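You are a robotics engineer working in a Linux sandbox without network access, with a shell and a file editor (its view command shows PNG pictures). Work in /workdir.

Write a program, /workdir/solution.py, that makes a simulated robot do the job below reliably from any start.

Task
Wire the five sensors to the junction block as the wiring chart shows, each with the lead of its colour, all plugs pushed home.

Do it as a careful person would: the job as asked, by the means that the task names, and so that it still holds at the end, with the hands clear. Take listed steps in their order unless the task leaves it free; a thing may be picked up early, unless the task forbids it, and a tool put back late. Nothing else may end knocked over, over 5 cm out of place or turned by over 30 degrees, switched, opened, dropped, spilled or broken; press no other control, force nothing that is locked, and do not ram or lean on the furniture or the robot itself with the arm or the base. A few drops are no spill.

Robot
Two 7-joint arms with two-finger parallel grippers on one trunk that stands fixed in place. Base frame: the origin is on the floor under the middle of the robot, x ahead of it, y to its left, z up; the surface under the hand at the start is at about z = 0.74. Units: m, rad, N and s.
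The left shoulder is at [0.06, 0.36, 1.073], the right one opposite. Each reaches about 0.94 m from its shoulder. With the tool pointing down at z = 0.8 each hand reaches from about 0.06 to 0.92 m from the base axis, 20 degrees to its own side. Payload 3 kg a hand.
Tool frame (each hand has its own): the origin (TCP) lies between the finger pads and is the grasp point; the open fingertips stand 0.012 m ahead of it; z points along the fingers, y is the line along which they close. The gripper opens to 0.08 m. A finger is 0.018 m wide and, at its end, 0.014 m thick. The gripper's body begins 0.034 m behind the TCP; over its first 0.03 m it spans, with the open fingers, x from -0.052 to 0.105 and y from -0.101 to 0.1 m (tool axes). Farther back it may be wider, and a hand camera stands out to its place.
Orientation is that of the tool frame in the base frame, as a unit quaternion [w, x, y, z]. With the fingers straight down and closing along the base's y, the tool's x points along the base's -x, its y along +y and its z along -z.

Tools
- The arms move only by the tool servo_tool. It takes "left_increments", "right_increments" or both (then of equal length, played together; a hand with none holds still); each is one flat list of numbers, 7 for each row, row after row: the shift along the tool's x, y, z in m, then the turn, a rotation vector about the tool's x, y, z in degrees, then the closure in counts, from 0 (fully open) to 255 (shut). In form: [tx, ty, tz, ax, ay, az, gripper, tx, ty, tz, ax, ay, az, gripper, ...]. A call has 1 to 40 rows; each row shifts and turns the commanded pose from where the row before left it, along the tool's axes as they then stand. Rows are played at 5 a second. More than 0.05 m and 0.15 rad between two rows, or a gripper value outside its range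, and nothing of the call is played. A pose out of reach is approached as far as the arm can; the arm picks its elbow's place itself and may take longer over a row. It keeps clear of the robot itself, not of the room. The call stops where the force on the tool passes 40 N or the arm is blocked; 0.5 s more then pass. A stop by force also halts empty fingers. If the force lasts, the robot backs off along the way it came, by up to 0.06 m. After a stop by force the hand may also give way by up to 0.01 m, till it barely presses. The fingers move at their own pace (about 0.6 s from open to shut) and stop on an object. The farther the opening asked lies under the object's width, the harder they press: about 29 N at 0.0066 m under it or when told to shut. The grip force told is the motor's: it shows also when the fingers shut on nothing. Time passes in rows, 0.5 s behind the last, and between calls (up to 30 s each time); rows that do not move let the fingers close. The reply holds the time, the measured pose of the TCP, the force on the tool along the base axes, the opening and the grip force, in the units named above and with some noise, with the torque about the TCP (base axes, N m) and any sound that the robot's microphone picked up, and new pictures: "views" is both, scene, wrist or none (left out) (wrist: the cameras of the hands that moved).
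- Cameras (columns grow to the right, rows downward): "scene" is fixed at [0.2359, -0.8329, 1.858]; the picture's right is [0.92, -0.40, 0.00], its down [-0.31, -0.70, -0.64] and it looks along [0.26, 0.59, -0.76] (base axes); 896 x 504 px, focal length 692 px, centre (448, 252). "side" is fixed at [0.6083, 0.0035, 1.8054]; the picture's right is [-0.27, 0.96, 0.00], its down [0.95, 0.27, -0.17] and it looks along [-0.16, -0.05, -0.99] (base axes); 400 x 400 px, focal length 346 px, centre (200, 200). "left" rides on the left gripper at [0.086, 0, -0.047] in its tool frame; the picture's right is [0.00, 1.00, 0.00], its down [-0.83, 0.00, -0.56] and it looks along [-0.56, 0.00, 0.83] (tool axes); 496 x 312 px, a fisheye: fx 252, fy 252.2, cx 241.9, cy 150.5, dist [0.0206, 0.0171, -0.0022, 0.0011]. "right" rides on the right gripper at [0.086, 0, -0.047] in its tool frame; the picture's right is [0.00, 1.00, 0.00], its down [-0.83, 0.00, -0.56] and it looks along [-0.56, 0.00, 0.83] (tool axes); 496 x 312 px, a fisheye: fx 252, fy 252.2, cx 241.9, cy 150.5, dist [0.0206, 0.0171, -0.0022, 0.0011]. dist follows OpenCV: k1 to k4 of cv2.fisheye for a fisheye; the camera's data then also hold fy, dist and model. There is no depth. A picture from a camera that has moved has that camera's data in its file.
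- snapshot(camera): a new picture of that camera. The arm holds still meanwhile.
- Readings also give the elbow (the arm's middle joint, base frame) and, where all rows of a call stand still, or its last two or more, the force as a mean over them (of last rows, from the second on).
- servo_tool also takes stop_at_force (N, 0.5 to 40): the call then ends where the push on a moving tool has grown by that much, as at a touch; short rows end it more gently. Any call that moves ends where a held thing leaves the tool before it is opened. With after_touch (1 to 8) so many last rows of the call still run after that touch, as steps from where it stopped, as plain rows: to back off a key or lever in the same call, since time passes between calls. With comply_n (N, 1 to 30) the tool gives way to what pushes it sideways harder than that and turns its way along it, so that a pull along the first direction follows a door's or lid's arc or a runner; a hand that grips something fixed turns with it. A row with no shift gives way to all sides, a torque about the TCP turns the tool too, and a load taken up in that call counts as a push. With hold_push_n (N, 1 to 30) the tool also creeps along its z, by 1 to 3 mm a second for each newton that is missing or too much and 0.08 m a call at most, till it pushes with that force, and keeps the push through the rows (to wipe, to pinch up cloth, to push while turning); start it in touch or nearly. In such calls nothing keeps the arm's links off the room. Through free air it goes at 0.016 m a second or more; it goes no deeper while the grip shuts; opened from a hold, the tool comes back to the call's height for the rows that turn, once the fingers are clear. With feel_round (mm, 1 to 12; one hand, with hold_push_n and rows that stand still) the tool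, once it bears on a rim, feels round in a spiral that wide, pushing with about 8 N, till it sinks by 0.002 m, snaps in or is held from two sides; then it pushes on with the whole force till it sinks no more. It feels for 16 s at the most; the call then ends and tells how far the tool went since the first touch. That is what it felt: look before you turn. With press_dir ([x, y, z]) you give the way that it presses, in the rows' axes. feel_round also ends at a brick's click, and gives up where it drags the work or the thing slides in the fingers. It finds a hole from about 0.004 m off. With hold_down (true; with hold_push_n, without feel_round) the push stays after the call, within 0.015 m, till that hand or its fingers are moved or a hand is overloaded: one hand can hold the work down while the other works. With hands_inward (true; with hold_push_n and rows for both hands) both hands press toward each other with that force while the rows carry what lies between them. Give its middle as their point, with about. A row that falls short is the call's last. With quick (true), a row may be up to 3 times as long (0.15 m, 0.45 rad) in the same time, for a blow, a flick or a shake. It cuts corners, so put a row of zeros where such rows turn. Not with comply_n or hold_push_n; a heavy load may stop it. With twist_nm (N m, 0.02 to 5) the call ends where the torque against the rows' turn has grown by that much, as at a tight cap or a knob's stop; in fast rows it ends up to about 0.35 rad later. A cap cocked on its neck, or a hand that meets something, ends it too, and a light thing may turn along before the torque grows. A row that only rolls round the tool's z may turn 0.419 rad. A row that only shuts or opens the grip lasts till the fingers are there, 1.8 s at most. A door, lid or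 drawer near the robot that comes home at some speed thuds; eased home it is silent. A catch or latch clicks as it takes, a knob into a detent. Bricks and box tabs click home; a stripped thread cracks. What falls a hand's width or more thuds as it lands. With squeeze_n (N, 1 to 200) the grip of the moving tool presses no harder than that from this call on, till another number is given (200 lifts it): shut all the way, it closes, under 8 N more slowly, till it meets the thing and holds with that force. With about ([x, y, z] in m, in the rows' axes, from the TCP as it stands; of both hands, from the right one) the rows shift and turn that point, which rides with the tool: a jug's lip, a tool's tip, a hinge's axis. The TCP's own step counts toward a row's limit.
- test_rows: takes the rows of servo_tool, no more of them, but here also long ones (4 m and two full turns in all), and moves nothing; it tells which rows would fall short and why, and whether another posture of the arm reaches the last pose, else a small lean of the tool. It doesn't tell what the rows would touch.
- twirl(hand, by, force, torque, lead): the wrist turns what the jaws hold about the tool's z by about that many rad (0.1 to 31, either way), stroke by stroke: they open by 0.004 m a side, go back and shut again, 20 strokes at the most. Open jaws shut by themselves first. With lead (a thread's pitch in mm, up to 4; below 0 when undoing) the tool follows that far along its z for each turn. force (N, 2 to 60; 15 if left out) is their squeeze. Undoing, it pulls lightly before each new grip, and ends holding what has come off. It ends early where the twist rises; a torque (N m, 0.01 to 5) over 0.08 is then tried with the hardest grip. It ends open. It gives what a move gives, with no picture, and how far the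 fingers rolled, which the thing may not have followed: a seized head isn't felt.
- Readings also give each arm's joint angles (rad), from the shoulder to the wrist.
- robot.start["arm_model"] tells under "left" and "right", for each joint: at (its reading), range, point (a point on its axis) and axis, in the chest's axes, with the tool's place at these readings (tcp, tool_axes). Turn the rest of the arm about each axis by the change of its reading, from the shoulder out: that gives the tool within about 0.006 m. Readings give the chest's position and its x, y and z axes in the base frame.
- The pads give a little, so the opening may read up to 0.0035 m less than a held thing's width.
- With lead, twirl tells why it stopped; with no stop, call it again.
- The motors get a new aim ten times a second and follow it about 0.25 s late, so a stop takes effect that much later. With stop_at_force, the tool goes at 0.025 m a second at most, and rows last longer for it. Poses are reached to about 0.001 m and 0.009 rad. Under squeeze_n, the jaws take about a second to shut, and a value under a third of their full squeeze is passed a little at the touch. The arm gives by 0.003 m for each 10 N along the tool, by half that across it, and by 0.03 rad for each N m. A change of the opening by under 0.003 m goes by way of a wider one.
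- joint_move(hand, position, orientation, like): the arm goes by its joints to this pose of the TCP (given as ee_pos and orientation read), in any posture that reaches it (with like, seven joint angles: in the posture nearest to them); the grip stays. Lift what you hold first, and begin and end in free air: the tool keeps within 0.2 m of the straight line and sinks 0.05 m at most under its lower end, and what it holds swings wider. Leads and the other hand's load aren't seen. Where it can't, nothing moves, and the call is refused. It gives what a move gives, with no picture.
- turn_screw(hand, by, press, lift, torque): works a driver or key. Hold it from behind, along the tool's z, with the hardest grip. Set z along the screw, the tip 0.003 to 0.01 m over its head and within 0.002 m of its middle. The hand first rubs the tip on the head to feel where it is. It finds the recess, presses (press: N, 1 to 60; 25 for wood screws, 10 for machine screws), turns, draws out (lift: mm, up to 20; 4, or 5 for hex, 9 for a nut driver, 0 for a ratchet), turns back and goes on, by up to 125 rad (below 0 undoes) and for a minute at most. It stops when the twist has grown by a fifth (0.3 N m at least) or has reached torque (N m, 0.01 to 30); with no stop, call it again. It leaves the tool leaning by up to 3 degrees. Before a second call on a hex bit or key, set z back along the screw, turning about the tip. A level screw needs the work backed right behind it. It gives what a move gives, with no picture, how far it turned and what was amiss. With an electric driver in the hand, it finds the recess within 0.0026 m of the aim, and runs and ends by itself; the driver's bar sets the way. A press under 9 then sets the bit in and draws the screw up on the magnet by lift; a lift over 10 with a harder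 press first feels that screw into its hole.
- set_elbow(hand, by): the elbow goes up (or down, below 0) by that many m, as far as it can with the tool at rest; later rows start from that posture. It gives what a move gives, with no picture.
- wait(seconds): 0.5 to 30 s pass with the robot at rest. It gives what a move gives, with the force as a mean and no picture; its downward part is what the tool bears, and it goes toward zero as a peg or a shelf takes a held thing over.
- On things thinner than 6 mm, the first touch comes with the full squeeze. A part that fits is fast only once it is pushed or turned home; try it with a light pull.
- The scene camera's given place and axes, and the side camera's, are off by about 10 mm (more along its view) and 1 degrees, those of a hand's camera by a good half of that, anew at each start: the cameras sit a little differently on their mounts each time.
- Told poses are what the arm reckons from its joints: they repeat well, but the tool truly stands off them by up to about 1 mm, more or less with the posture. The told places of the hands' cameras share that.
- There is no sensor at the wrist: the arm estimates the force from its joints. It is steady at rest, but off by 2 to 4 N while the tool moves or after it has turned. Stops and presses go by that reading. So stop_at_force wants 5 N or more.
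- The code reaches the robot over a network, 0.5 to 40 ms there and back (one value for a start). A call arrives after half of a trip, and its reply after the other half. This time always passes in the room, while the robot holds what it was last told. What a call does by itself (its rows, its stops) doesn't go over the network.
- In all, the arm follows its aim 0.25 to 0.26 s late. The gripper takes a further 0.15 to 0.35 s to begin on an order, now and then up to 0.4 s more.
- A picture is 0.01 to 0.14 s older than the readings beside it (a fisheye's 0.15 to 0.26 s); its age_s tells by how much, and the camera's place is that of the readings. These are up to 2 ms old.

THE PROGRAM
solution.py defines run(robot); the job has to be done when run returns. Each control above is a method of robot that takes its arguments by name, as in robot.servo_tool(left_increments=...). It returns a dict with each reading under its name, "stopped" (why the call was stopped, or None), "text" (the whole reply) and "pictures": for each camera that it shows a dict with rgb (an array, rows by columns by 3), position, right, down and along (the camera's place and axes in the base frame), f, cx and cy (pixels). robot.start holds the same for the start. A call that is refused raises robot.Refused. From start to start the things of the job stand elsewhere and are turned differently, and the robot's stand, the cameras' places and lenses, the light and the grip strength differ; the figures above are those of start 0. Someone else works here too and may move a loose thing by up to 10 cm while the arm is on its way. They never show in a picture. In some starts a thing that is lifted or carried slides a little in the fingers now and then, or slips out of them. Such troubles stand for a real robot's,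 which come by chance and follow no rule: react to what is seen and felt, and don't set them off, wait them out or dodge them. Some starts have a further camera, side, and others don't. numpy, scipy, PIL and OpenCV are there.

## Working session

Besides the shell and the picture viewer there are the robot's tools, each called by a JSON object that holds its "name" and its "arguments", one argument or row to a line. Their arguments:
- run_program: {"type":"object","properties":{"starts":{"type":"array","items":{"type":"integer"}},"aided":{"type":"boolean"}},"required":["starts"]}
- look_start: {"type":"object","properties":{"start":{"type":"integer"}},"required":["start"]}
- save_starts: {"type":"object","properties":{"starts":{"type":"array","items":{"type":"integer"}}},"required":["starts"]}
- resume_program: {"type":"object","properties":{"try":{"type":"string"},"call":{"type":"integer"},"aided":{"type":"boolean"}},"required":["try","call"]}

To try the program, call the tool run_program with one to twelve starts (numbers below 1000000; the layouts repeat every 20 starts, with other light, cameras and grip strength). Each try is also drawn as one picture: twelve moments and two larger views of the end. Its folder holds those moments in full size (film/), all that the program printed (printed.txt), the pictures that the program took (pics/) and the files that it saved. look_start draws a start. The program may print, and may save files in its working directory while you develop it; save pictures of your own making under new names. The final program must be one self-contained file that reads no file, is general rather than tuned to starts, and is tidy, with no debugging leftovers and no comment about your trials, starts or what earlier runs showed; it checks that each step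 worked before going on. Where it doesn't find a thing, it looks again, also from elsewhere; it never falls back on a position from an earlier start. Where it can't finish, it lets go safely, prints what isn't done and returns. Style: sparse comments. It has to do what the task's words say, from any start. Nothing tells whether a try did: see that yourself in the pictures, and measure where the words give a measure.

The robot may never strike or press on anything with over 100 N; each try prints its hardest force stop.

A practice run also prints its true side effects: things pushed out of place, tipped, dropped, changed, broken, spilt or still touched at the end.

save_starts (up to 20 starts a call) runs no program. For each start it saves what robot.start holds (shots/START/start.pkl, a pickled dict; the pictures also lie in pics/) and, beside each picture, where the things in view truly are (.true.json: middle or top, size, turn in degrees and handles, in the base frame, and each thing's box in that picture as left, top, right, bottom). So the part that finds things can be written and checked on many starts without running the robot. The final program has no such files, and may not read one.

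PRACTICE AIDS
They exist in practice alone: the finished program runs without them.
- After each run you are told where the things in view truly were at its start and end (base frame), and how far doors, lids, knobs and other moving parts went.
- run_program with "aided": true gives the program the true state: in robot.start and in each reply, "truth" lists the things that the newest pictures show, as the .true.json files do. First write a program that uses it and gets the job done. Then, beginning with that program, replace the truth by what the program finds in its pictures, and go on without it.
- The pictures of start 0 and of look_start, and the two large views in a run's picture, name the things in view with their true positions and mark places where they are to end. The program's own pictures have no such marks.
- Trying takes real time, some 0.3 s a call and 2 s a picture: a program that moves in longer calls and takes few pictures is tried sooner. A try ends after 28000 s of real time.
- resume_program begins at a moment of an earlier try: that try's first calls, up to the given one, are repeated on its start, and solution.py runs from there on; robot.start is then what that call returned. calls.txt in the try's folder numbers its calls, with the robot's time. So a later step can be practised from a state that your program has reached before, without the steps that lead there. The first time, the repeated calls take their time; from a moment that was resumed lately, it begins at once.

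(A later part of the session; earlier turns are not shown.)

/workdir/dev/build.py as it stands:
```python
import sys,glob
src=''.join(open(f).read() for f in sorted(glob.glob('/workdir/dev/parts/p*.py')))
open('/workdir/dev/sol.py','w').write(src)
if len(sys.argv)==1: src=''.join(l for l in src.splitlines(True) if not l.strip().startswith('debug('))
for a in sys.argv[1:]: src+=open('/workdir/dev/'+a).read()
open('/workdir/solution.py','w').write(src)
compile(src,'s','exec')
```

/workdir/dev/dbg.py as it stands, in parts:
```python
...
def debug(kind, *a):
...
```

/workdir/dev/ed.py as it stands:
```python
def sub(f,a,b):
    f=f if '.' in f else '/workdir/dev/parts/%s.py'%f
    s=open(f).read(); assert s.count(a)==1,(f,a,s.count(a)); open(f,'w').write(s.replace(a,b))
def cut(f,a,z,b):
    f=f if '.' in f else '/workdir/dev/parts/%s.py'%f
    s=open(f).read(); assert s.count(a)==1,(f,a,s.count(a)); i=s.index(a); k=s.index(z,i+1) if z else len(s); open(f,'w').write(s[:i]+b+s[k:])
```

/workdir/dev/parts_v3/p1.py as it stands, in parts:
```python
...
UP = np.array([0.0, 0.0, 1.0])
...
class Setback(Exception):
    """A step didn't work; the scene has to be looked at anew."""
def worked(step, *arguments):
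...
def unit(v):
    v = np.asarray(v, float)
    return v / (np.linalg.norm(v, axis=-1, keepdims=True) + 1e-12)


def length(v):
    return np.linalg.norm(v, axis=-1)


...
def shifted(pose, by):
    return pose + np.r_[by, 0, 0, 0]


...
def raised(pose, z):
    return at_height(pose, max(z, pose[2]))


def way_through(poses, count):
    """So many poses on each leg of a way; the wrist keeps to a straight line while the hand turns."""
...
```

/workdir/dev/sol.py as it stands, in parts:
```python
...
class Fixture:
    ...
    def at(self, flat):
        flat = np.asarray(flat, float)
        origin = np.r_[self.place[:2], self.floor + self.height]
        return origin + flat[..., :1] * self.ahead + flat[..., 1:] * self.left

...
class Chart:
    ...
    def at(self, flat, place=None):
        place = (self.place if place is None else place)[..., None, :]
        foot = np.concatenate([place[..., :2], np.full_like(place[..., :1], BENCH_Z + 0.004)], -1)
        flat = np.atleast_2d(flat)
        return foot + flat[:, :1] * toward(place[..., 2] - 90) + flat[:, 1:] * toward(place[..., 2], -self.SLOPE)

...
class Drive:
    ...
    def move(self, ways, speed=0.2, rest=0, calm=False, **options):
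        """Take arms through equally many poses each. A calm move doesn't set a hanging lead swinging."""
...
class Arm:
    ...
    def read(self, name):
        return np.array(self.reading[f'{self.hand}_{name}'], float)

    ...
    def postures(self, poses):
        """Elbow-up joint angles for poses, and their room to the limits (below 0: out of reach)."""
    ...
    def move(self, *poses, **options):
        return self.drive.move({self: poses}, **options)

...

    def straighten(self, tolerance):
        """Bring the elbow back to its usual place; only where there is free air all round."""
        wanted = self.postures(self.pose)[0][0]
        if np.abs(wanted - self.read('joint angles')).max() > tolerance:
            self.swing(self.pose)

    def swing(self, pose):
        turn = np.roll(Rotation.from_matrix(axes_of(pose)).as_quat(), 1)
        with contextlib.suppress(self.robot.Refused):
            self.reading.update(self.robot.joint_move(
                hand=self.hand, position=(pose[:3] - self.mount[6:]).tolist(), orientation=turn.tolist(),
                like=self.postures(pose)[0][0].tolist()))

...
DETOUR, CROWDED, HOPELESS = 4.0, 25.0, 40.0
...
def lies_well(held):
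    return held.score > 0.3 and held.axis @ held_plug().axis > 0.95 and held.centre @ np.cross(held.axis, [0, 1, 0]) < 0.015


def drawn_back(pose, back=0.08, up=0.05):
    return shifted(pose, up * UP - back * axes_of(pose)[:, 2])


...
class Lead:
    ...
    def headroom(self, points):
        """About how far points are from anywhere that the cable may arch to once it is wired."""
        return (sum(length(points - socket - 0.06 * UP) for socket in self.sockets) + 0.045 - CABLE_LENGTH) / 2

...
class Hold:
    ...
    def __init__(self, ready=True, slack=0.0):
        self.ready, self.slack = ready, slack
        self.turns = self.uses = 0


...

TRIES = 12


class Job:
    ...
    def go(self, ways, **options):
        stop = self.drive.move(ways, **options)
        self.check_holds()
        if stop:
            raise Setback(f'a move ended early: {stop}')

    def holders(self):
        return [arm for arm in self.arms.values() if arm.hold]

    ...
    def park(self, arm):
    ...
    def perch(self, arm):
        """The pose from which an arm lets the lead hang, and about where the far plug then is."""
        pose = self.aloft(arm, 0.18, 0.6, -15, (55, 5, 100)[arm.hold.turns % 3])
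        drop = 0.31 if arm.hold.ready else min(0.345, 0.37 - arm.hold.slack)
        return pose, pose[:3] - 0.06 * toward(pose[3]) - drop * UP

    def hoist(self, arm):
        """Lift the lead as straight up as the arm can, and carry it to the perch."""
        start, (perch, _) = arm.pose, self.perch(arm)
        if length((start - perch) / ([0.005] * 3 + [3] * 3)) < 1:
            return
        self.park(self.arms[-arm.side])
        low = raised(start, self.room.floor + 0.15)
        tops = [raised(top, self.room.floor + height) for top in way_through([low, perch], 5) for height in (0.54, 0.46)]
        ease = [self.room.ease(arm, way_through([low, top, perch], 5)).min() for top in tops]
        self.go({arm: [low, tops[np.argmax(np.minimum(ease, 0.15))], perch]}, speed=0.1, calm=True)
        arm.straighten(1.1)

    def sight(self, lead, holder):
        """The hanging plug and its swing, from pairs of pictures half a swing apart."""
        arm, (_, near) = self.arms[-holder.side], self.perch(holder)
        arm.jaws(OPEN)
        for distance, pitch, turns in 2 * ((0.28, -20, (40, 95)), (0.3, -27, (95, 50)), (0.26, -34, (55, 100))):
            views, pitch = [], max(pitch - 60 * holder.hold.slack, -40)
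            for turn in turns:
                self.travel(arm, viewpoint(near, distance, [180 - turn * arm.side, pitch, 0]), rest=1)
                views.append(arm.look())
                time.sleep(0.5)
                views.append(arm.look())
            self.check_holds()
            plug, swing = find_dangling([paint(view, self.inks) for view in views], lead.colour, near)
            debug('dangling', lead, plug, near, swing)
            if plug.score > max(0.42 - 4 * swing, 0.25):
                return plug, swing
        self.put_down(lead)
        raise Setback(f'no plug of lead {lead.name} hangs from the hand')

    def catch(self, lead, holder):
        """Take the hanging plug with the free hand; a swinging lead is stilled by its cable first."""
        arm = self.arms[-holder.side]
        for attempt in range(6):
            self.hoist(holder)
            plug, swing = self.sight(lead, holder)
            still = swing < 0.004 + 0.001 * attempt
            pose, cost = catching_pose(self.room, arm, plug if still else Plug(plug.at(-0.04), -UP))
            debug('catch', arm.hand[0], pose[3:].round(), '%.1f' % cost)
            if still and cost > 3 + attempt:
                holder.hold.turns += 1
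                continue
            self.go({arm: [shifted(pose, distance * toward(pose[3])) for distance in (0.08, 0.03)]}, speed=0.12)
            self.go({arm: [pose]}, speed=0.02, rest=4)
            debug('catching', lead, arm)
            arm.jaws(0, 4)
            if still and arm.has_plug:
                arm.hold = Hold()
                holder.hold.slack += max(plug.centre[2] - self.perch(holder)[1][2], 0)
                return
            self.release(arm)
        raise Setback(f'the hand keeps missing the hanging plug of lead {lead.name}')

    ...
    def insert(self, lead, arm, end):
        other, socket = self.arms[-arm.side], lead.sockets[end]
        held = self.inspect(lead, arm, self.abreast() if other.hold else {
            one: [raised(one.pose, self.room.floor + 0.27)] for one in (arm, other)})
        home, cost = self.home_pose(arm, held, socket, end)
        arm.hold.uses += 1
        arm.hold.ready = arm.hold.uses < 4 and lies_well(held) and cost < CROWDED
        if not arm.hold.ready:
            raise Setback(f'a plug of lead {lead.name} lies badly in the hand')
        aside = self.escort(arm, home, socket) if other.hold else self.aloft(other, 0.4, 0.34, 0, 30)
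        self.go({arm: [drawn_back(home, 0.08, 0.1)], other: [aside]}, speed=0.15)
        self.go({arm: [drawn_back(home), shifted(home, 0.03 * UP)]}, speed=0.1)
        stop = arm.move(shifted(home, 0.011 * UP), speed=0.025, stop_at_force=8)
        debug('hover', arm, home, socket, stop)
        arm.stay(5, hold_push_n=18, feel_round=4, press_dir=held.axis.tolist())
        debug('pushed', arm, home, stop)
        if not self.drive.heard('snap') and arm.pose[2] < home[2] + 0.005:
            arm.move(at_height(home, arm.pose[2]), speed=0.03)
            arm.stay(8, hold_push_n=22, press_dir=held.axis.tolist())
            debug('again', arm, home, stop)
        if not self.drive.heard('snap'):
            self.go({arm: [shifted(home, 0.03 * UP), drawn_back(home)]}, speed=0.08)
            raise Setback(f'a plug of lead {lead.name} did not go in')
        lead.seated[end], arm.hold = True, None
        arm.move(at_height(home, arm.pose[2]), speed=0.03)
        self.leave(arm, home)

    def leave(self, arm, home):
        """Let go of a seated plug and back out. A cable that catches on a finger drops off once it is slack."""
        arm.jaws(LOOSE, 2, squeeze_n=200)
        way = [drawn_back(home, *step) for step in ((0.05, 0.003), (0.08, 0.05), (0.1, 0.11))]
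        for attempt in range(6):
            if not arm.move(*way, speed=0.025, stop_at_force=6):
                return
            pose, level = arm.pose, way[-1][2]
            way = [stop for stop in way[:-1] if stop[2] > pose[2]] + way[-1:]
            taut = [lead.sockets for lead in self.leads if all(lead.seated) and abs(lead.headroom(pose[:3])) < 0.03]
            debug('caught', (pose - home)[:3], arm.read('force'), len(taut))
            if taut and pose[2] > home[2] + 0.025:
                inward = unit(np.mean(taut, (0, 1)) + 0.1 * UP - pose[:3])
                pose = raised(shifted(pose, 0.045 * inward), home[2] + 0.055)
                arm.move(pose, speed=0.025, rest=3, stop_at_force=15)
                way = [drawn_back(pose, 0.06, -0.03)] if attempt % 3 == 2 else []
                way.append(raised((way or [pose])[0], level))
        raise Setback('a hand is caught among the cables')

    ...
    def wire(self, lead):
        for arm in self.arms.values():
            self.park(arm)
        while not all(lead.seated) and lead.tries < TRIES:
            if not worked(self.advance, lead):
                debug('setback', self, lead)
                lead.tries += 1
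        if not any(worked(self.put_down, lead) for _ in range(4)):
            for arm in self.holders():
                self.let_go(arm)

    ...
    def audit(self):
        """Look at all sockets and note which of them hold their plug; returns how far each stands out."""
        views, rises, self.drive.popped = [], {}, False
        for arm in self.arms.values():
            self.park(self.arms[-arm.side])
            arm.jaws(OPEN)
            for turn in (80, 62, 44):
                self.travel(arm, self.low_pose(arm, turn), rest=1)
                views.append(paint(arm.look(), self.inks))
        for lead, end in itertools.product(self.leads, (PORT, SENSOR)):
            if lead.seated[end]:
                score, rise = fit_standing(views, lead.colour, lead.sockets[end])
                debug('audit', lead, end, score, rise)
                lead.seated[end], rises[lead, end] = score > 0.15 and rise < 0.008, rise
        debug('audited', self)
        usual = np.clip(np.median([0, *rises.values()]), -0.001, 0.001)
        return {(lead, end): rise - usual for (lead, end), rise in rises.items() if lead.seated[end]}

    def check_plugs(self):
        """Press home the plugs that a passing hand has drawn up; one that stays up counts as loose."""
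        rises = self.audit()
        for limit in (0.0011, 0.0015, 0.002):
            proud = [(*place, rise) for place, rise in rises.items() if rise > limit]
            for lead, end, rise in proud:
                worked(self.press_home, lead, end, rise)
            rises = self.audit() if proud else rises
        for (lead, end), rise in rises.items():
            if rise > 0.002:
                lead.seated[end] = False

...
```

```bash
cd /workdir/dev && cat > e.py <<'E'
from ed import *
cut('p4','    def straighten(self, tolerance):','    def swing(','''    def twist(self):
        """How far the joints are from the usual posture."""
        return np.abs(self.postures(self.pose)[0][0] - self.read('joint angles')).max()

    def straighten(self, tolerance):
        """Bring the elbow back to its usual place; only where there is free air all round."""
        if self.twist() > tolerance:
            self.swing(self.pose)

''')
cut('p7','    def hoist(self, arm):','    def sight(','''    def hoist(self, arm):
        """Draw the lead well inside the bench's edges, lift it as straight up as the arm can, and go to the perch."""
        start, (perch, _), floor = arm.pose, self.perch(arm), self.room.floor
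        if length((start - perch) / ([0.005] * 3 + [3] * 3)) < 1:
            return
        self.park(self.arms[-arm.side])
        x, y, _ = start[:3] - self.block.at([0, 0])
        y = np.sign(y) * np.clip(abs(y), 0.24 * (x < -0.04), 0.42)
        inside = raised(np.r_[self.block.at([0, 0]) + [max(x, 0), y, 0], start[3:]], max(start[2], floor + 0.26))
        tops = [raised(top, floor + height) for top in way_through([inside, perch], 5) for height in (0.54, 0.46)]
        ease = [self.room.ease(arm, way_through([inside, top, perch], 5)).min() for top in tops]
        top = tops[np.argmax(np.minimum(ease, 0.15))]
        self.go({arm: [raised(start, floor + 0.13), inside, top, perch]}, speed=0.1, calm=True)
        arm.straighten(TWISTED)
        arm.hold.ready &= arm.twist() < TWISTED

''')
sub('p7','TRIES = 12\n','TRIES = 12\nTWISTED = 1.1\n')
sub('p7','''        for attempt in range(6):
            self.hoist(holder)
''','''        if arm.twist() > TWISTED:
            self.park(arm)
        for attempt in range(6):
            self.hoist(holder)
''')
sub('p7','''        arm.hold.uses += 1
        arm.hold.ready = arm.hold.uses < 4 and lies_well(held) and cost < CROWDED
''','''        arm.hold.ready = lies_well(held) and cost < CROWDED
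''')
sub('p6','self.turns = self.uses = 0','self.turns = 0')
cut('p7','        while not all(lead.seated) and lead.tries < TRIES:','        if not any(worked(self.put_down','''        in_a_row = 0
        while not all(lead.seated) and lead.tries < TRIES:
            in_a_row = 0 if worked(self.advance, lead) else in_a_row + 1
            debug('setback', self, lead) if in_a_row else None
            lead.tries += in_a_row > 0
            for arm in self.holders():
                arm.hold.ready &= in_a_row < 3
''')
cut('p7','        way = [drawn_back(home, *step) for step in ((0.05, 0.003)','        raise Setback(\'a hand is caught','''        *way, out = [drawn_back(home, *step) for step in ((0.05, 0.003), (0.08, 0.05), (0.1, 0.11))]
        for attempt in range(6):
            if not arm.move(*way, out, speed=0.025, stop_at_force=6):
                return
            pose = arm.pose
            way = [stop for stop in way if stop[2] > pose[2] + 0.002]
            taut = [lead.sockets for lead in self.leads if all(lead.seated) and abs(lead.headroom(pose[:3])) < 0.03]
            debug('caught', (pose - home)[:3], arm.read('force'), len(taut))
            if taut and pose[2] > home[2] + 0.025:
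                inward = unit(np.mean(taut, (0, 1)) + 0.1 * UP - pose[:3])
                pose = raised(shifted(pose, 0.045 * inward), home[2] + 0.055)
                arm.move(pose, speed=0.025, rest=3, stop_at_force=15)
                way = [drawn_back(pose, 0.06, -0.03)] if attempt % 3 == 2 else []
                way.append(raised((way or [pose])[0], out[2]))
''')
sub('p7','score > 0.15 and rise < 0.008','score > 0 and rise < 0.008')
sub('p7','''            if rise > 0.002:
                lead.seated''','''            if rise > 0.003:
                lead.seated''')
E
python3 e.py && python3 build.py hook.py dbg.py; grep -n "def way_through" -A8 parts/p1.py; grep -n "def raised" -A4 parts/p1.py; grep -n "def worked" -A10 parts/p*.py
```

```text
107:def way_through(poses, count):
108-    """So many poses on each leg of a way; the wrist keeps to a straight line while the hand turns."""
109-    def counted(rows, sign):
110-        lean = (rows[:, 4] + 1j * rows[:, 5]) * np.exp(sign * 1j * np.radians(rows[:, 3]))
111-        return np.c_[rows[:, :4], lean.real, lean.imag]
112-    stops = counted(np.array(poses, float), 1)
113-    legs = [np.linspace(a, b, count, endpoint=False) for a, b in zip(stops, stops[1:])]
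114-    return counted(np.concatenate(legs + [stops[-1:]]), -1)
115-
103:def raised(pose, z):
104-    return at_height(pose, max(z, pose[2]))
105-
106-
107-def way_through(poses, count):
parts/p1.py:30:def worked(step, *arguments):
parts/p1.py-31-    try:
parts/p1.py-32-        step(*arguments)
parts/p1.py-33-        return True
parts/p1.py-34-    except Setback as why:
parts/p1.py-35-        print(f'Setback: {why}')
parts/p1.py-36-        return False
parts/p1.py-37-
parts/p1.py-38-
parts/p1.py-39-# ---------------------------------------------------------------- geometry
parts/p1.py-40-
```

```bash
cd /workdir/dev && cat > e.py <<'E'
from ed import *
sub('p7','y = np.sign(y) * np.clip','y = np.sign(y + 0.05 * arm.side) * np.clip')
E
python3 e.py && python3 build.py hook.py dbg.py; cat parts/p1.py parts/p2.py
```

```text
"""Wire five sensors to a junction block as the wiring chart shows.

One hand picks a lead off the bench and lets it hang, and the other one catches the
hanging plug. Once both plugs lie well between the fingers, one hand pushes its plug
into the sensor and the other one into the port.
"""
import contextlib
import itertools
import time

import cv2
import numpy as np
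from scipy.optimize import least_squares, linear_sum_assignment
from scipy.sparse.csgraph import dijkstra
from scipy.spatial import cKDTree
from scipy.spatial.transform import Rotation

UP = np.array([0.0, 0.0, 1.0])
BENCH_Z = 0.74

# The hand camera in tool axes: its place, and its right, down and along as columns.
CAMERA_AT = np.array([0.086, 0.0, -0.047])
CAMERA_AXES = np.array([[0, 1, 0], [-0.827, 0, -0.5622], [-0.5622, 0, 0.827]]).T


class Setback(Exception):
    """A step didn't work; the scene has to be looked at anew."""


def worked(step, *arguments):
    try:
        step(*arguments)
        return True
    except Setback as why:
        print(f'Setback: {why}')
        return False


# ---------------------------------------------------------------- geometry

def unit(v):
    v = np.asarray(v, float)
    return v / (np.linalg.norm(v, axis=-1, keepdims=True) + 1e-12)


def length(v):
    return np.linalg.norm(v, axis=-1)


def wrap(degrees):
    return (degrees + 180.0) % 360.0 - 180.0


def bearing(v):
    return np.degrees(np.arctan2(v[..., 1], v[..., 0]))


def toward(heading, dip=0.0):
    h, d = np.broadcast_arrays(np.radians(heading), np.radians(dip))
    return np.stack([np.cos(h) * np.cos(d), np.sin(h) * np.cos(d), -np.sin(d)], -1)


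def grid(*ranges):
    return np.stack(np.meshgrid(*ranges, indexing='ij'), -1).reshape(-1, len(ranges)).astype(float)


def spin(axis, angle):
    """Rotation matrices about one axis for any array of angles (rad)."""
    k = np.cross(np.eye(3), axis)
    angle = np.asarray(angle)[..., None, None]
    return np.eye(3) + np.sin(angle) * k + (1 - np.cos(angle)) * (k @ k)


def axes_of(pose):
    """Tool axes of poses [x, y, z, heading, pitch, roll].

    The heading is where the camera side faces; a positive pitch raises that side.
    """
    h, p, r = np.moveaxis(np.radians(np.asarray(pose, float)[..., -3:]), -1, 0)
    return spin(UP, h) @ spin([1, 0, 0], r) @ spin([0, -1, 0], p) @ np.diag([1.0, -1.0, -1.0])


def angles_of(axes):
    turn = Rotation.from_matrix(axes @ np.diag([1.0, -1.0, -1.0]))
    return turn.as_euler('ZXY', degrees=True)[..., [0, 2, 1]] * [1, -1, 1]


def pose_with(tool_point, place, angles):
    """Poses with these angles that bring a point of the tool to a place."""
    angles = np.asarray(angles, float)
    position = place - (axes_of(angles) @ np.asarray(tool_point)[..., None])[..., 0]
    return np.concatenate([position, np.broadcast_to(angles, position.shape)], -1)


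def shifted(pose, by):
    return pose + np.r_[by, 0, 0, 0]


def at_height(pose, z):
    return np.r_[pose[:2], z, pose[3:]]


def raised(pose, z):
    return at_height(pose, max(z, pose[2]))


def way_through(poses, count):
    """So many poses on each leg of a way; the wrist keeps to a straight line while the hand turns."""
    def counted(rows, sign):
        lean = (rows[:, 4] + 1j * rows[:, 5]) * np.exp(sign * 1j * np.radians(rows[:, 3]))
        return np.c_[rows[:, :4], lean.real, lean.imag]
    stops = counted(np.array(poses, float), 1)
    legs = [np.linspace(a, b, count, endpoint=False) for a, b in zip(stops, stops[1:])]
    return counted(np.concatenate(legs + [stops[-1:]]), -1)


def climb(score, start, steps, rounds=5):
    """Pattern search for the maximum of a score that takes many points at once."""
    steps = np.array(steps, float)
    moves = grid(*[(0, -1, 1)] * len(steps))
    moves = moves[np.abs(moves).sum(1) <= 2]
    at = np.array(start, float)
    for _ in range(rounds):
        for _ in range(12):
            values = score(at + moves * steps)
            best = np.argmax(values)
            at = at + moves[best] * steps
            if best == 0:
                break
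        steps /= 2
    return at, values[best]


def peaks(points, values, spacing, count):
    """So many points with the highest values, no two within this spacing of each other."""
    found = []
    for _ in range(count):
        found.append(points[np.argmax(values)])
        values = np.where(length((points - found[-1]) / spacing) < 1, -np.inf, values)
    return found


def box(x, y, z):
    return np.array([sorted(x), sorted(y), sorted(z)], float).T


def corners(boxes):
    return np.concatenate([grid(*b.T) for b in boxes])


def finger_boxes(gap):
    g = gap / 2
    shapes = [(0.009, 0.0, 0.0145, -0.008, 0.012), (0.010, 0.004, 0.021, -0.018, -0.008),
              (0.011, 0.004, 0.027, -0.036, -0.018)]
    return [box((-w, w), (side * (g + a), side * (g + b)), (back, front))
            for w, a, b, back, front in shapes for side in (-1, 1)]


PALM = box((-0.020, 0.020), (-0.102, 0.102), (-0.110, -0.034))
HAND = [PALM,
        box((-0.030, 0.030), (-0.070, 0.070), (-0.110, -0.060)),
        box((-0.052, -0.020), (-0.019, 0.019), (-0.084, -0.044)),
        box((0.020, 0.080), (-0.006, 0.006), (-0.092, -0.066)),
        box((0.080, 0.096), (-0.013, 0.013), (-0.080, -0.050)),
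        box((0.074, 0.107), (-0.013, 0.013), (-0.074, -0.061)),
        box((-0.045, 0.045), (-0.075, 0.075), (-0.160, -0.105)),
        box((-0.045, 0.045), (-0.045, 0.045), (-0.290, -0.160))]


def box_distance(points, boxes):
    """Signed distance of points from the nearest of some boxes."""
    nearest = np.full(points.shape[:-1], np.inf)
    x, y, z = (np.ascontiguousarray(points[..., i]) for i in range(3))
    for low, high in boxes:
        a, b, c = (np.maximum(lo - v, v - hi) for v, lo, hi in zip((x, y, z), low, high))
        outside = np.sqrt(np.maximum(a, 0) ** 2 + np.maximum(b, 0) ** 2 + np.maximum(c, 0) ** 2)
        nearest = np.minimum(nearest, outside + np.minimum(np.maximum(np.maximum(a, b), c), 0))
    return nearest


# ---------------------------------------------------------------- pictures

class View:
    """A picture of a hand camera. A mount holds the camera's shift and turn, then the arm's offset."""

    def __init__(self, picture, hand, told_position, gap, mount):
        self.hand = hand
        self.rgb = np.asarray(picture['rgb'], np.float32)
        self.grey = self.rgb.mean(2)
        self.focal = np.array([picture['f'], picture.get('fy', picture['f'])])
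        self.centre = np.array([picture['cx'], picture['cy']])
        self.dist = np.array(picture['dist'], float)
        self.told_axes = Rotation.from_matrix(
            np.stack([picture[k] for k in ('right', 'down', 'along')], 1)).as_matrix()
        tool_axes = self.told_axes @ CAMERA_AXES.T
        self.told_position = told_position + tool_axes @ CAMERA_AT
        self.remount(mount)
        self.clear = np.ones(self.grey.shape, np.float32)
        self.hide(finger_boxes(gap), told_position + mount[6:], tool_axes, 5)
        self.layers = self.vivid = None

    def remount(self, mount):
        self.position = self.told_position + self.told_axes @ mount[:3] + mount[6:]
        self.axes = self.told_axes @ Rotation.from_rotvec(mount[3:6]).as_matrix()

    def refer_to(self, pose):
        """From now on, points are given in the axes of a tool that had this pose."""
        self.position, self.axes = (self.position - pose[:3]) @ axes_of(pose), axes_of(pose).T @ self.axes

    def hide(self, boxes, position, axes, border):
        for b in boxes:
            hull = cv2.convexHull(np.round(self.project(corners([b]) @ axes.T + position)).astype(np.int32))
            cv2.fillConvexPoly(self.clear, hull, 0)
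            cv2.polylines(self.clear, [hull], True, 0, border)

    def _stretch(self, angle):
        a, k = angle * angle, self.dist
        return 1 + a * (k[0] + a * (k[1] + a * (k[2] + a * k[3])))

    def project(self, points):
        local = (points - self.position) @ self.axes
        off = np.hypot(local[..., 0], local[..., 1]) + 1e-12
        angle = np.arctan2(off, local[..., 2])
        return self.centre + self.focal * local[..., :2] * (angle * self._stretch(angle) / off)[..., None]

    def rays(self, pixels):
        flat = (np.asarray(pixels, float) - self.centre) / self.focal
        angle = radius = length(flat)
        for _ in range(6):
            angle = radius / self._stretch(angle)
        local = np.concatenate([unit(flat) * np.sin(angle)[..., None], np.cos(angle)[..., None]], -1)
        return local @ self.axes.T

    def sample(self, image, points):
        """An image's values at points of the room; zero outside the picture."""
        pixels = np.clip(self.project(points), -9, 9999).reshape(-1, 2).astype(np.float32)
        count = len(pixels)
        pixels = np.resize(pixels, (count // 1024 + 1, 1024, 2))
        values = cv2.remap(image, pixels, None, cv2.INTER_LINEAR)
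        return values.reshape(-1, *image.shape[2:])[:count].reshape(points.shape[:-1] + image.shape[2:])

    def patch(self, image, middle, across, down, half, step):
        """A flat rectangle of the room as an upright picture."""
        u, v = (np.arange(-round(h / step), round(h / step) + 1) * step for h in half)
        return self.sample(image, middle + u[None, :, None] * across + v[:, None, None] * down)


# ---------------------------------------------------------------- block, rail and chart

class Fixture:
    """A row or grid of upright sockets, each with a white label in front of it."""

    def __init__(self, sockets, height, label_offset, label_half, faces):
        self.layout = np.array(sockets, float)
        self.height = height
        self.label_offset = np.array([label_offset, 0.0])
        self.label_half = np.array(label_half)
        self.faces = faces
        self.place = None
        self.floor = BENCH_Z

    @property
    def ahead(self):
        return toward(self.place[2])

    @property
    def left(self):
        return toward(self.place[2] + 90)

    def at(self, flat):
        flat = np.asarray(flat, float)
        origin = np.r_[self.place[:2], self.floor + self.height]
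        return origin + flat[..., :1] * self.ahead + flat[..., 1:] * self.left

    def beyond(self, distance):
        return np.r_[self.at([distance, 0])[:2], self.place[2]]

    def sockets(self):
        return self.at(self.layout)

    def labels(self):
        return self.at(self.layout + self.label_offset)

    def stencil(self, flat):
        """1 on the labels, -1 on the dark faces round them."""
        shade = np.zeros(flat.shape[:-1], np.float32)
        for middle, half in self.faces:
            shade[(np.abs(flat - middle) < half).all(-1)] = -1
        for middle in self.layout:
            shade[length(flat - middle) < 0.008] = 0
            shade[(np.abs(flat - middle - self.label_offset) < self.label_half[::-1]).all(-1)] = 1
        return shade

    def find(self, view, near, slack):
        """Look for the place (x, y, heading) in a view from above; returns the labels' contrast there."""
        step, size = 0.002, 70
        reach = slack + size * step
        middle = np.r_[near[:2], self.floor + self.height]
        picture = view.patch(view.grey * view.clear, middle, [0, 1, 0], [1, 0, 0], (reach, reach), step)
        shade = np.log(np.maximum(picture, 0.3 * np.median(view.grey)))
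        spots = cv2.morphologyEx(shade, cv2.MORPH_TOPHAT, np.ones((13, 13)))
        cells = grid(*[np.arange(-size, size + 1) * step] * 2).reshape(2 * size + 1, -1, 2)
        best = (None, -1.0)
        for heading in near[2] + np.arange(-30, 31, 2.0):
            stencil = self.stencil(cells @ spin(UP, np.radians(heading))[:2, :2])
            weights = (stencil > 0) / np.sum(stencil > 0) - (stencil < 0) / np.sum(stencil < 0)
            match = cv2.matchTemplate(spots, weights.astype(np.float32), cv2.TM_CCORR)
            _, value, _, (column, row) = cv2.minMaxLoc(match)
            if value > best[1]:
                best = (np.r_[middle[:2] + (np.array([row, column]) + size) * step - reach, heading], value)
        self.place = best[0]
        return best[1]

    def spot_labels(self, view, reach):
        """(index, pixel) of each label whose whole rim shows near where it is expected."""
        step, rim = 0.00025, 5
        w, h = np.round(self.label_half / step).astype(int)
        u, v = np.meshgrid(np.arange(-w - rim, w + rim + 1), np.arange(-h - rim, h + rim + 1))
        sides = []
        for inward, along in ((w - u, abs(v) < h), (w + u, abs(v) < h), (h - v, abs(u) < w), (h + v, abs(u) < w)):
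            edge = np.sign(inward) * (abs(inward) <= rim) * along
            sides.append((edge / np.sum(edge > 0)).astype(np.float32))
        half = np.array([w + rim, h + rim]) * step + reach
        found = []
        for index, middle in enumerate(self.labels()):
            frame = (-self.left, -self.ahead)
            shade = np.log(view.patch(view.grey, middle, *frame, half, step) + 0.3 * np.median(view.grey))
            edges = np.array([cv2.matchTemplate(shade, side, cv2.TM_CCORR) for side in sides])
            match = edges.mean(0) + np.sort(edges, 0)[1]
            row, column = np.unravel_index(np.argmax(match), match.shape)
            seen = middle + (column * step - reach) * frame[0] + (row * step - reach) * frame[1]
            inside = 0 < min(row, column) and max(row, column) < len(match) - 1
            whole = view.patch(view.clear, seen, *frame, self.label_half + 0.002, 0.002).min() > 0.9
            if inside and whole and edges[:, row, column].min() > 0.08 and match[row, column] > 0.35:
                found.append((index, view.project(seen)))
        return found


def junction_block():
    ports = [(x, y) for x in (0.025, -0.025) for y in (0.072, 0.024, -0.024, -0.072)]
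    return Fixture(ports, 0.032, -0.0165, (0.0112, 0.0067), [((-0.0035, 0), (0.0465, 0.102))])


def sensor_rail():
    sensors = [(0.0, y) for y in (0.12, 0.06, 0.0, -0.06, -0.12)]
    return Fixture(sensors, 0.058, -0.015, (0.0102, 0.0057), [((-0.005, y), (0.0165, 0.014)) for _, y in sensors])


def calibrate(views, fixtures, mounts):
    """Fit the fixtures' places and the hands' mounts to the labels. Returns the error in pixels."""
    hands = sorted(mounts)
    doubt = np.tile(np.repeat([0.005, 0.012, 0.0007], 3), 2)

    def misses(x):
        for hand, mount in zip(hands, x[:18].reshape(2, 9)):
            mounts[hand][:] = mount
        for fixture, place in zip(fixtures, x[19:25].reshape(2, 3)):
            fixture.place, fixture.floor = place.copy(), x[18]
        for view in views:
            view.remount(mounts[view.hand])
        slack = x[25:].reshape(-1, 3)
        return np.concatenate([(views[v].project(fixture.labels()[index] + slack[v]) - pixels).ravel()
                               for v, fixture, index, pixels in sightings])

    def residuals(x):
        miss = misses(x) / 0.3
        miss = np.sign(miss) * np.sqrt(2 * (np.hypot(1, miss) - 1))
        return np.r_[miss, x[:18] / doubt, (x[18] - BENCH_Z) / 0.002, x[25:] / 0.0003]

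    x = np.r_[np.concatenate([mounts[hand] for hand in hands]), fixtures[0].floor,
              np.concatenate([f.place for f in fixtures]), np.zeros(3 * len(views))]
    for reach in (0.016, 0.004, 0.002):
        sightings = []
        for (v, view), fixture in itertools.product(enumerate(views), fixtures):
            found = fixture.spot_labels(view, reach)
            if len(found) > 1:
                sightings.append((v, fixture, [f[0] for f in found], np.array([f[1] for f in found])))
        if any(sum(views[v].hand == hand and f is fixture for v, f, _, _ in sightings) < 2
               for hand in hands for fixture in fixtures):
            return np.inf
        x = least_squares(residuals, x, x_scale='jac', max_nfev=40).x
        error = np.median(np.abs(misses(x)))
    return error


class Chart:
    """The sloping card: five rows of a sensor's tag, a coloured line and a port's tag."""
    SIZE = (0.42, 0.30)
    SLOPE = 60.0
    ROWS = 0.214 - 0.0455 * np.arange(5)
    COLUMNS = (-0.147, 0.147)

    def __init__(self):
        self.place = None

    def at(self, flat, place=None):
        place = (self.place if place is None else place)[..., None, :]
        foot = np.concatenate([place[..., :2], np.full_like(place[..., :1], BENCH_Z + 0.004)], -1)
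        flat = np.atleast_2d(flat)
        return foot + flat[:, :1] * toward(place[..., 2] - 90) + flat[:, 1:] * toward(place[..., 2], -self.SLOPE)

    def find(self, view, near):
        """Fit the card's place; returns the contrast of its tags."""
        def contrast(margin, blur):
            shade = np.log(cv2.GaussianBlur(view.grey, (0, 0), blur) + 20)
            image = np.dstack([shade * view.clear, view.clear])
            tags = grid(self.COLUMNS, self.ROWS)
            outer = np.sign(tags[:, :1]) * [1, 0]
            edges = [(tags + 0.038 * outer, outer * margin), (tags - 0.038 * outer + [0, 0.011], -outer * margin)]
            edges += [(tags + [u, 0.02 * v], np.tile([0, v * 0.002], (10, 1)))
                      for u in (-0.032, 0.032) for v in (-1, 1)] * (margin < 0.005)
            rim, out = (np.concatenate(part) for part in zip(*edges))

            def score(places):
                a, b = (view.sample(image, self.at(flat, places)) for flat in (rim + out, rim - out))
                return (np.minimum(a[..., 0] - b[..., 0], 0.6) * (a[..., 1] * b[..., 1] > 0.99)).mean(-1)
            return score

        places = near + grid(np.arange(-0.12, 0.2, 0.01), np.arange(-0.3, 0.3, 0.006), np.arange(-36, 37, 3))
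        rough, fine = contrast(0.007, 1.5), contrast(0.002, 0.6)
        values = np.concatenate([rough(part) for part in np.array_split(places, 20)])
        fits = [climb(fine, places[i], (0.004, 0.004, 1.5), 4) for i in np.argsort(-values)[:40]]
        self.place, value = max(fits, key=lambda fit: fit[1])
        return value

    def tags(self, view, column):
        across, down = toward(self.place[2] - 90), -toward(self.place[2], -self.SLOPE)
        return [-view.patch(view.grey, middle, across, down, (0.034, 0.0185), 0.0005)
                for middle in self.at(grid([self.COLUMNS[column]], self.ROWS))]

    def readable(self, view):
        spots = grid(self.COLUMNS, self.ROWS)[:, None] + grid((-0.028, 0, 0.028), (-0.016, 0.016))
        return view.sample(view.clear, self.at(spots.reshape(-1, 2))).min() > 0.9

    def inks(self, view):
        """The colour of each row's line, as a share of the paper's."""
        def median(us, v):
            return np.median(view.sample(view.rgb, self.at(grid(us, [v]))), 0)
        ends = (-0.102, -0.098, -0.094, 0.094, 0.098, 0.102)
        return np.array([median(ends, v - 0.008) / median(ends, v + 0.013) for v in self.ROWS])


def lettering(patch):
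    """Dark print on a light patch, brought to one size and contrast."""
    low, high = np.percentile(patch, (4, 85))
    ink = np.clip((high - patch) / (high - low + 1e-6), 0, 1).astype(np.float32)
    m = cv2.moments(np.maximum(ink - 0.3, 0) + 1e-6)
    x, y = m['m10'] / m['m00'], m['m01'] / m['m00']
    sx, sy = np.sqrt(m['mu20'] / m['m00']) / 16, np.sqrt(m['mu02'] / m['m00']) / 10
    warp = np.array([[sx, 0, x - 36 * sx], [0, sy, y - 23 * sy]])
    return cv2.GaussianBlur(cv2.warpAffine(ink, warp, (72, 46), flags=cv2.WARP_INVERSE_MAP | cv2.INTER_LINEAR),
                            (0, 0), 1.2)


def match_tags(tags, fixture, views):
    """For each tag of the chart, the socket whose label reads the same; and the poorest likeness."""
    labels = []
    for middle in fixture.labels():
        frame = (middle, -fixture.left, -fixture.ahead, fixture.label_half - 0.0009, 0.00015)
        whole = [v for v in views if v.patch(v.clear, *frame).min() > 0.9]
        whole.sort(key=lambda v: length(v.position - middle) ** 2 / (v.position - middle)[2])
        labels.append([lettering(v.patch(v.grey, *frame)) for v in whole[:3]])
    likeness = np.zeros((len(tags), len(labels)))
    for (i, tag), (j, prints) in itertools.product(enumerate(tags), enumerate(labels)):
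        digit = lettering(tag)[3:-3, 38:-3]
        likeness[i, j] = max((cv2.matchTemplate(p[:, 33:], digit, cv2.TM_CCOEFF_NORMED).max() for p in prints),
                             default=0)
    rows, sockets = linear_sum_assignment(-likeness)
    return sockets, likeness[rows, sockets].min()
```

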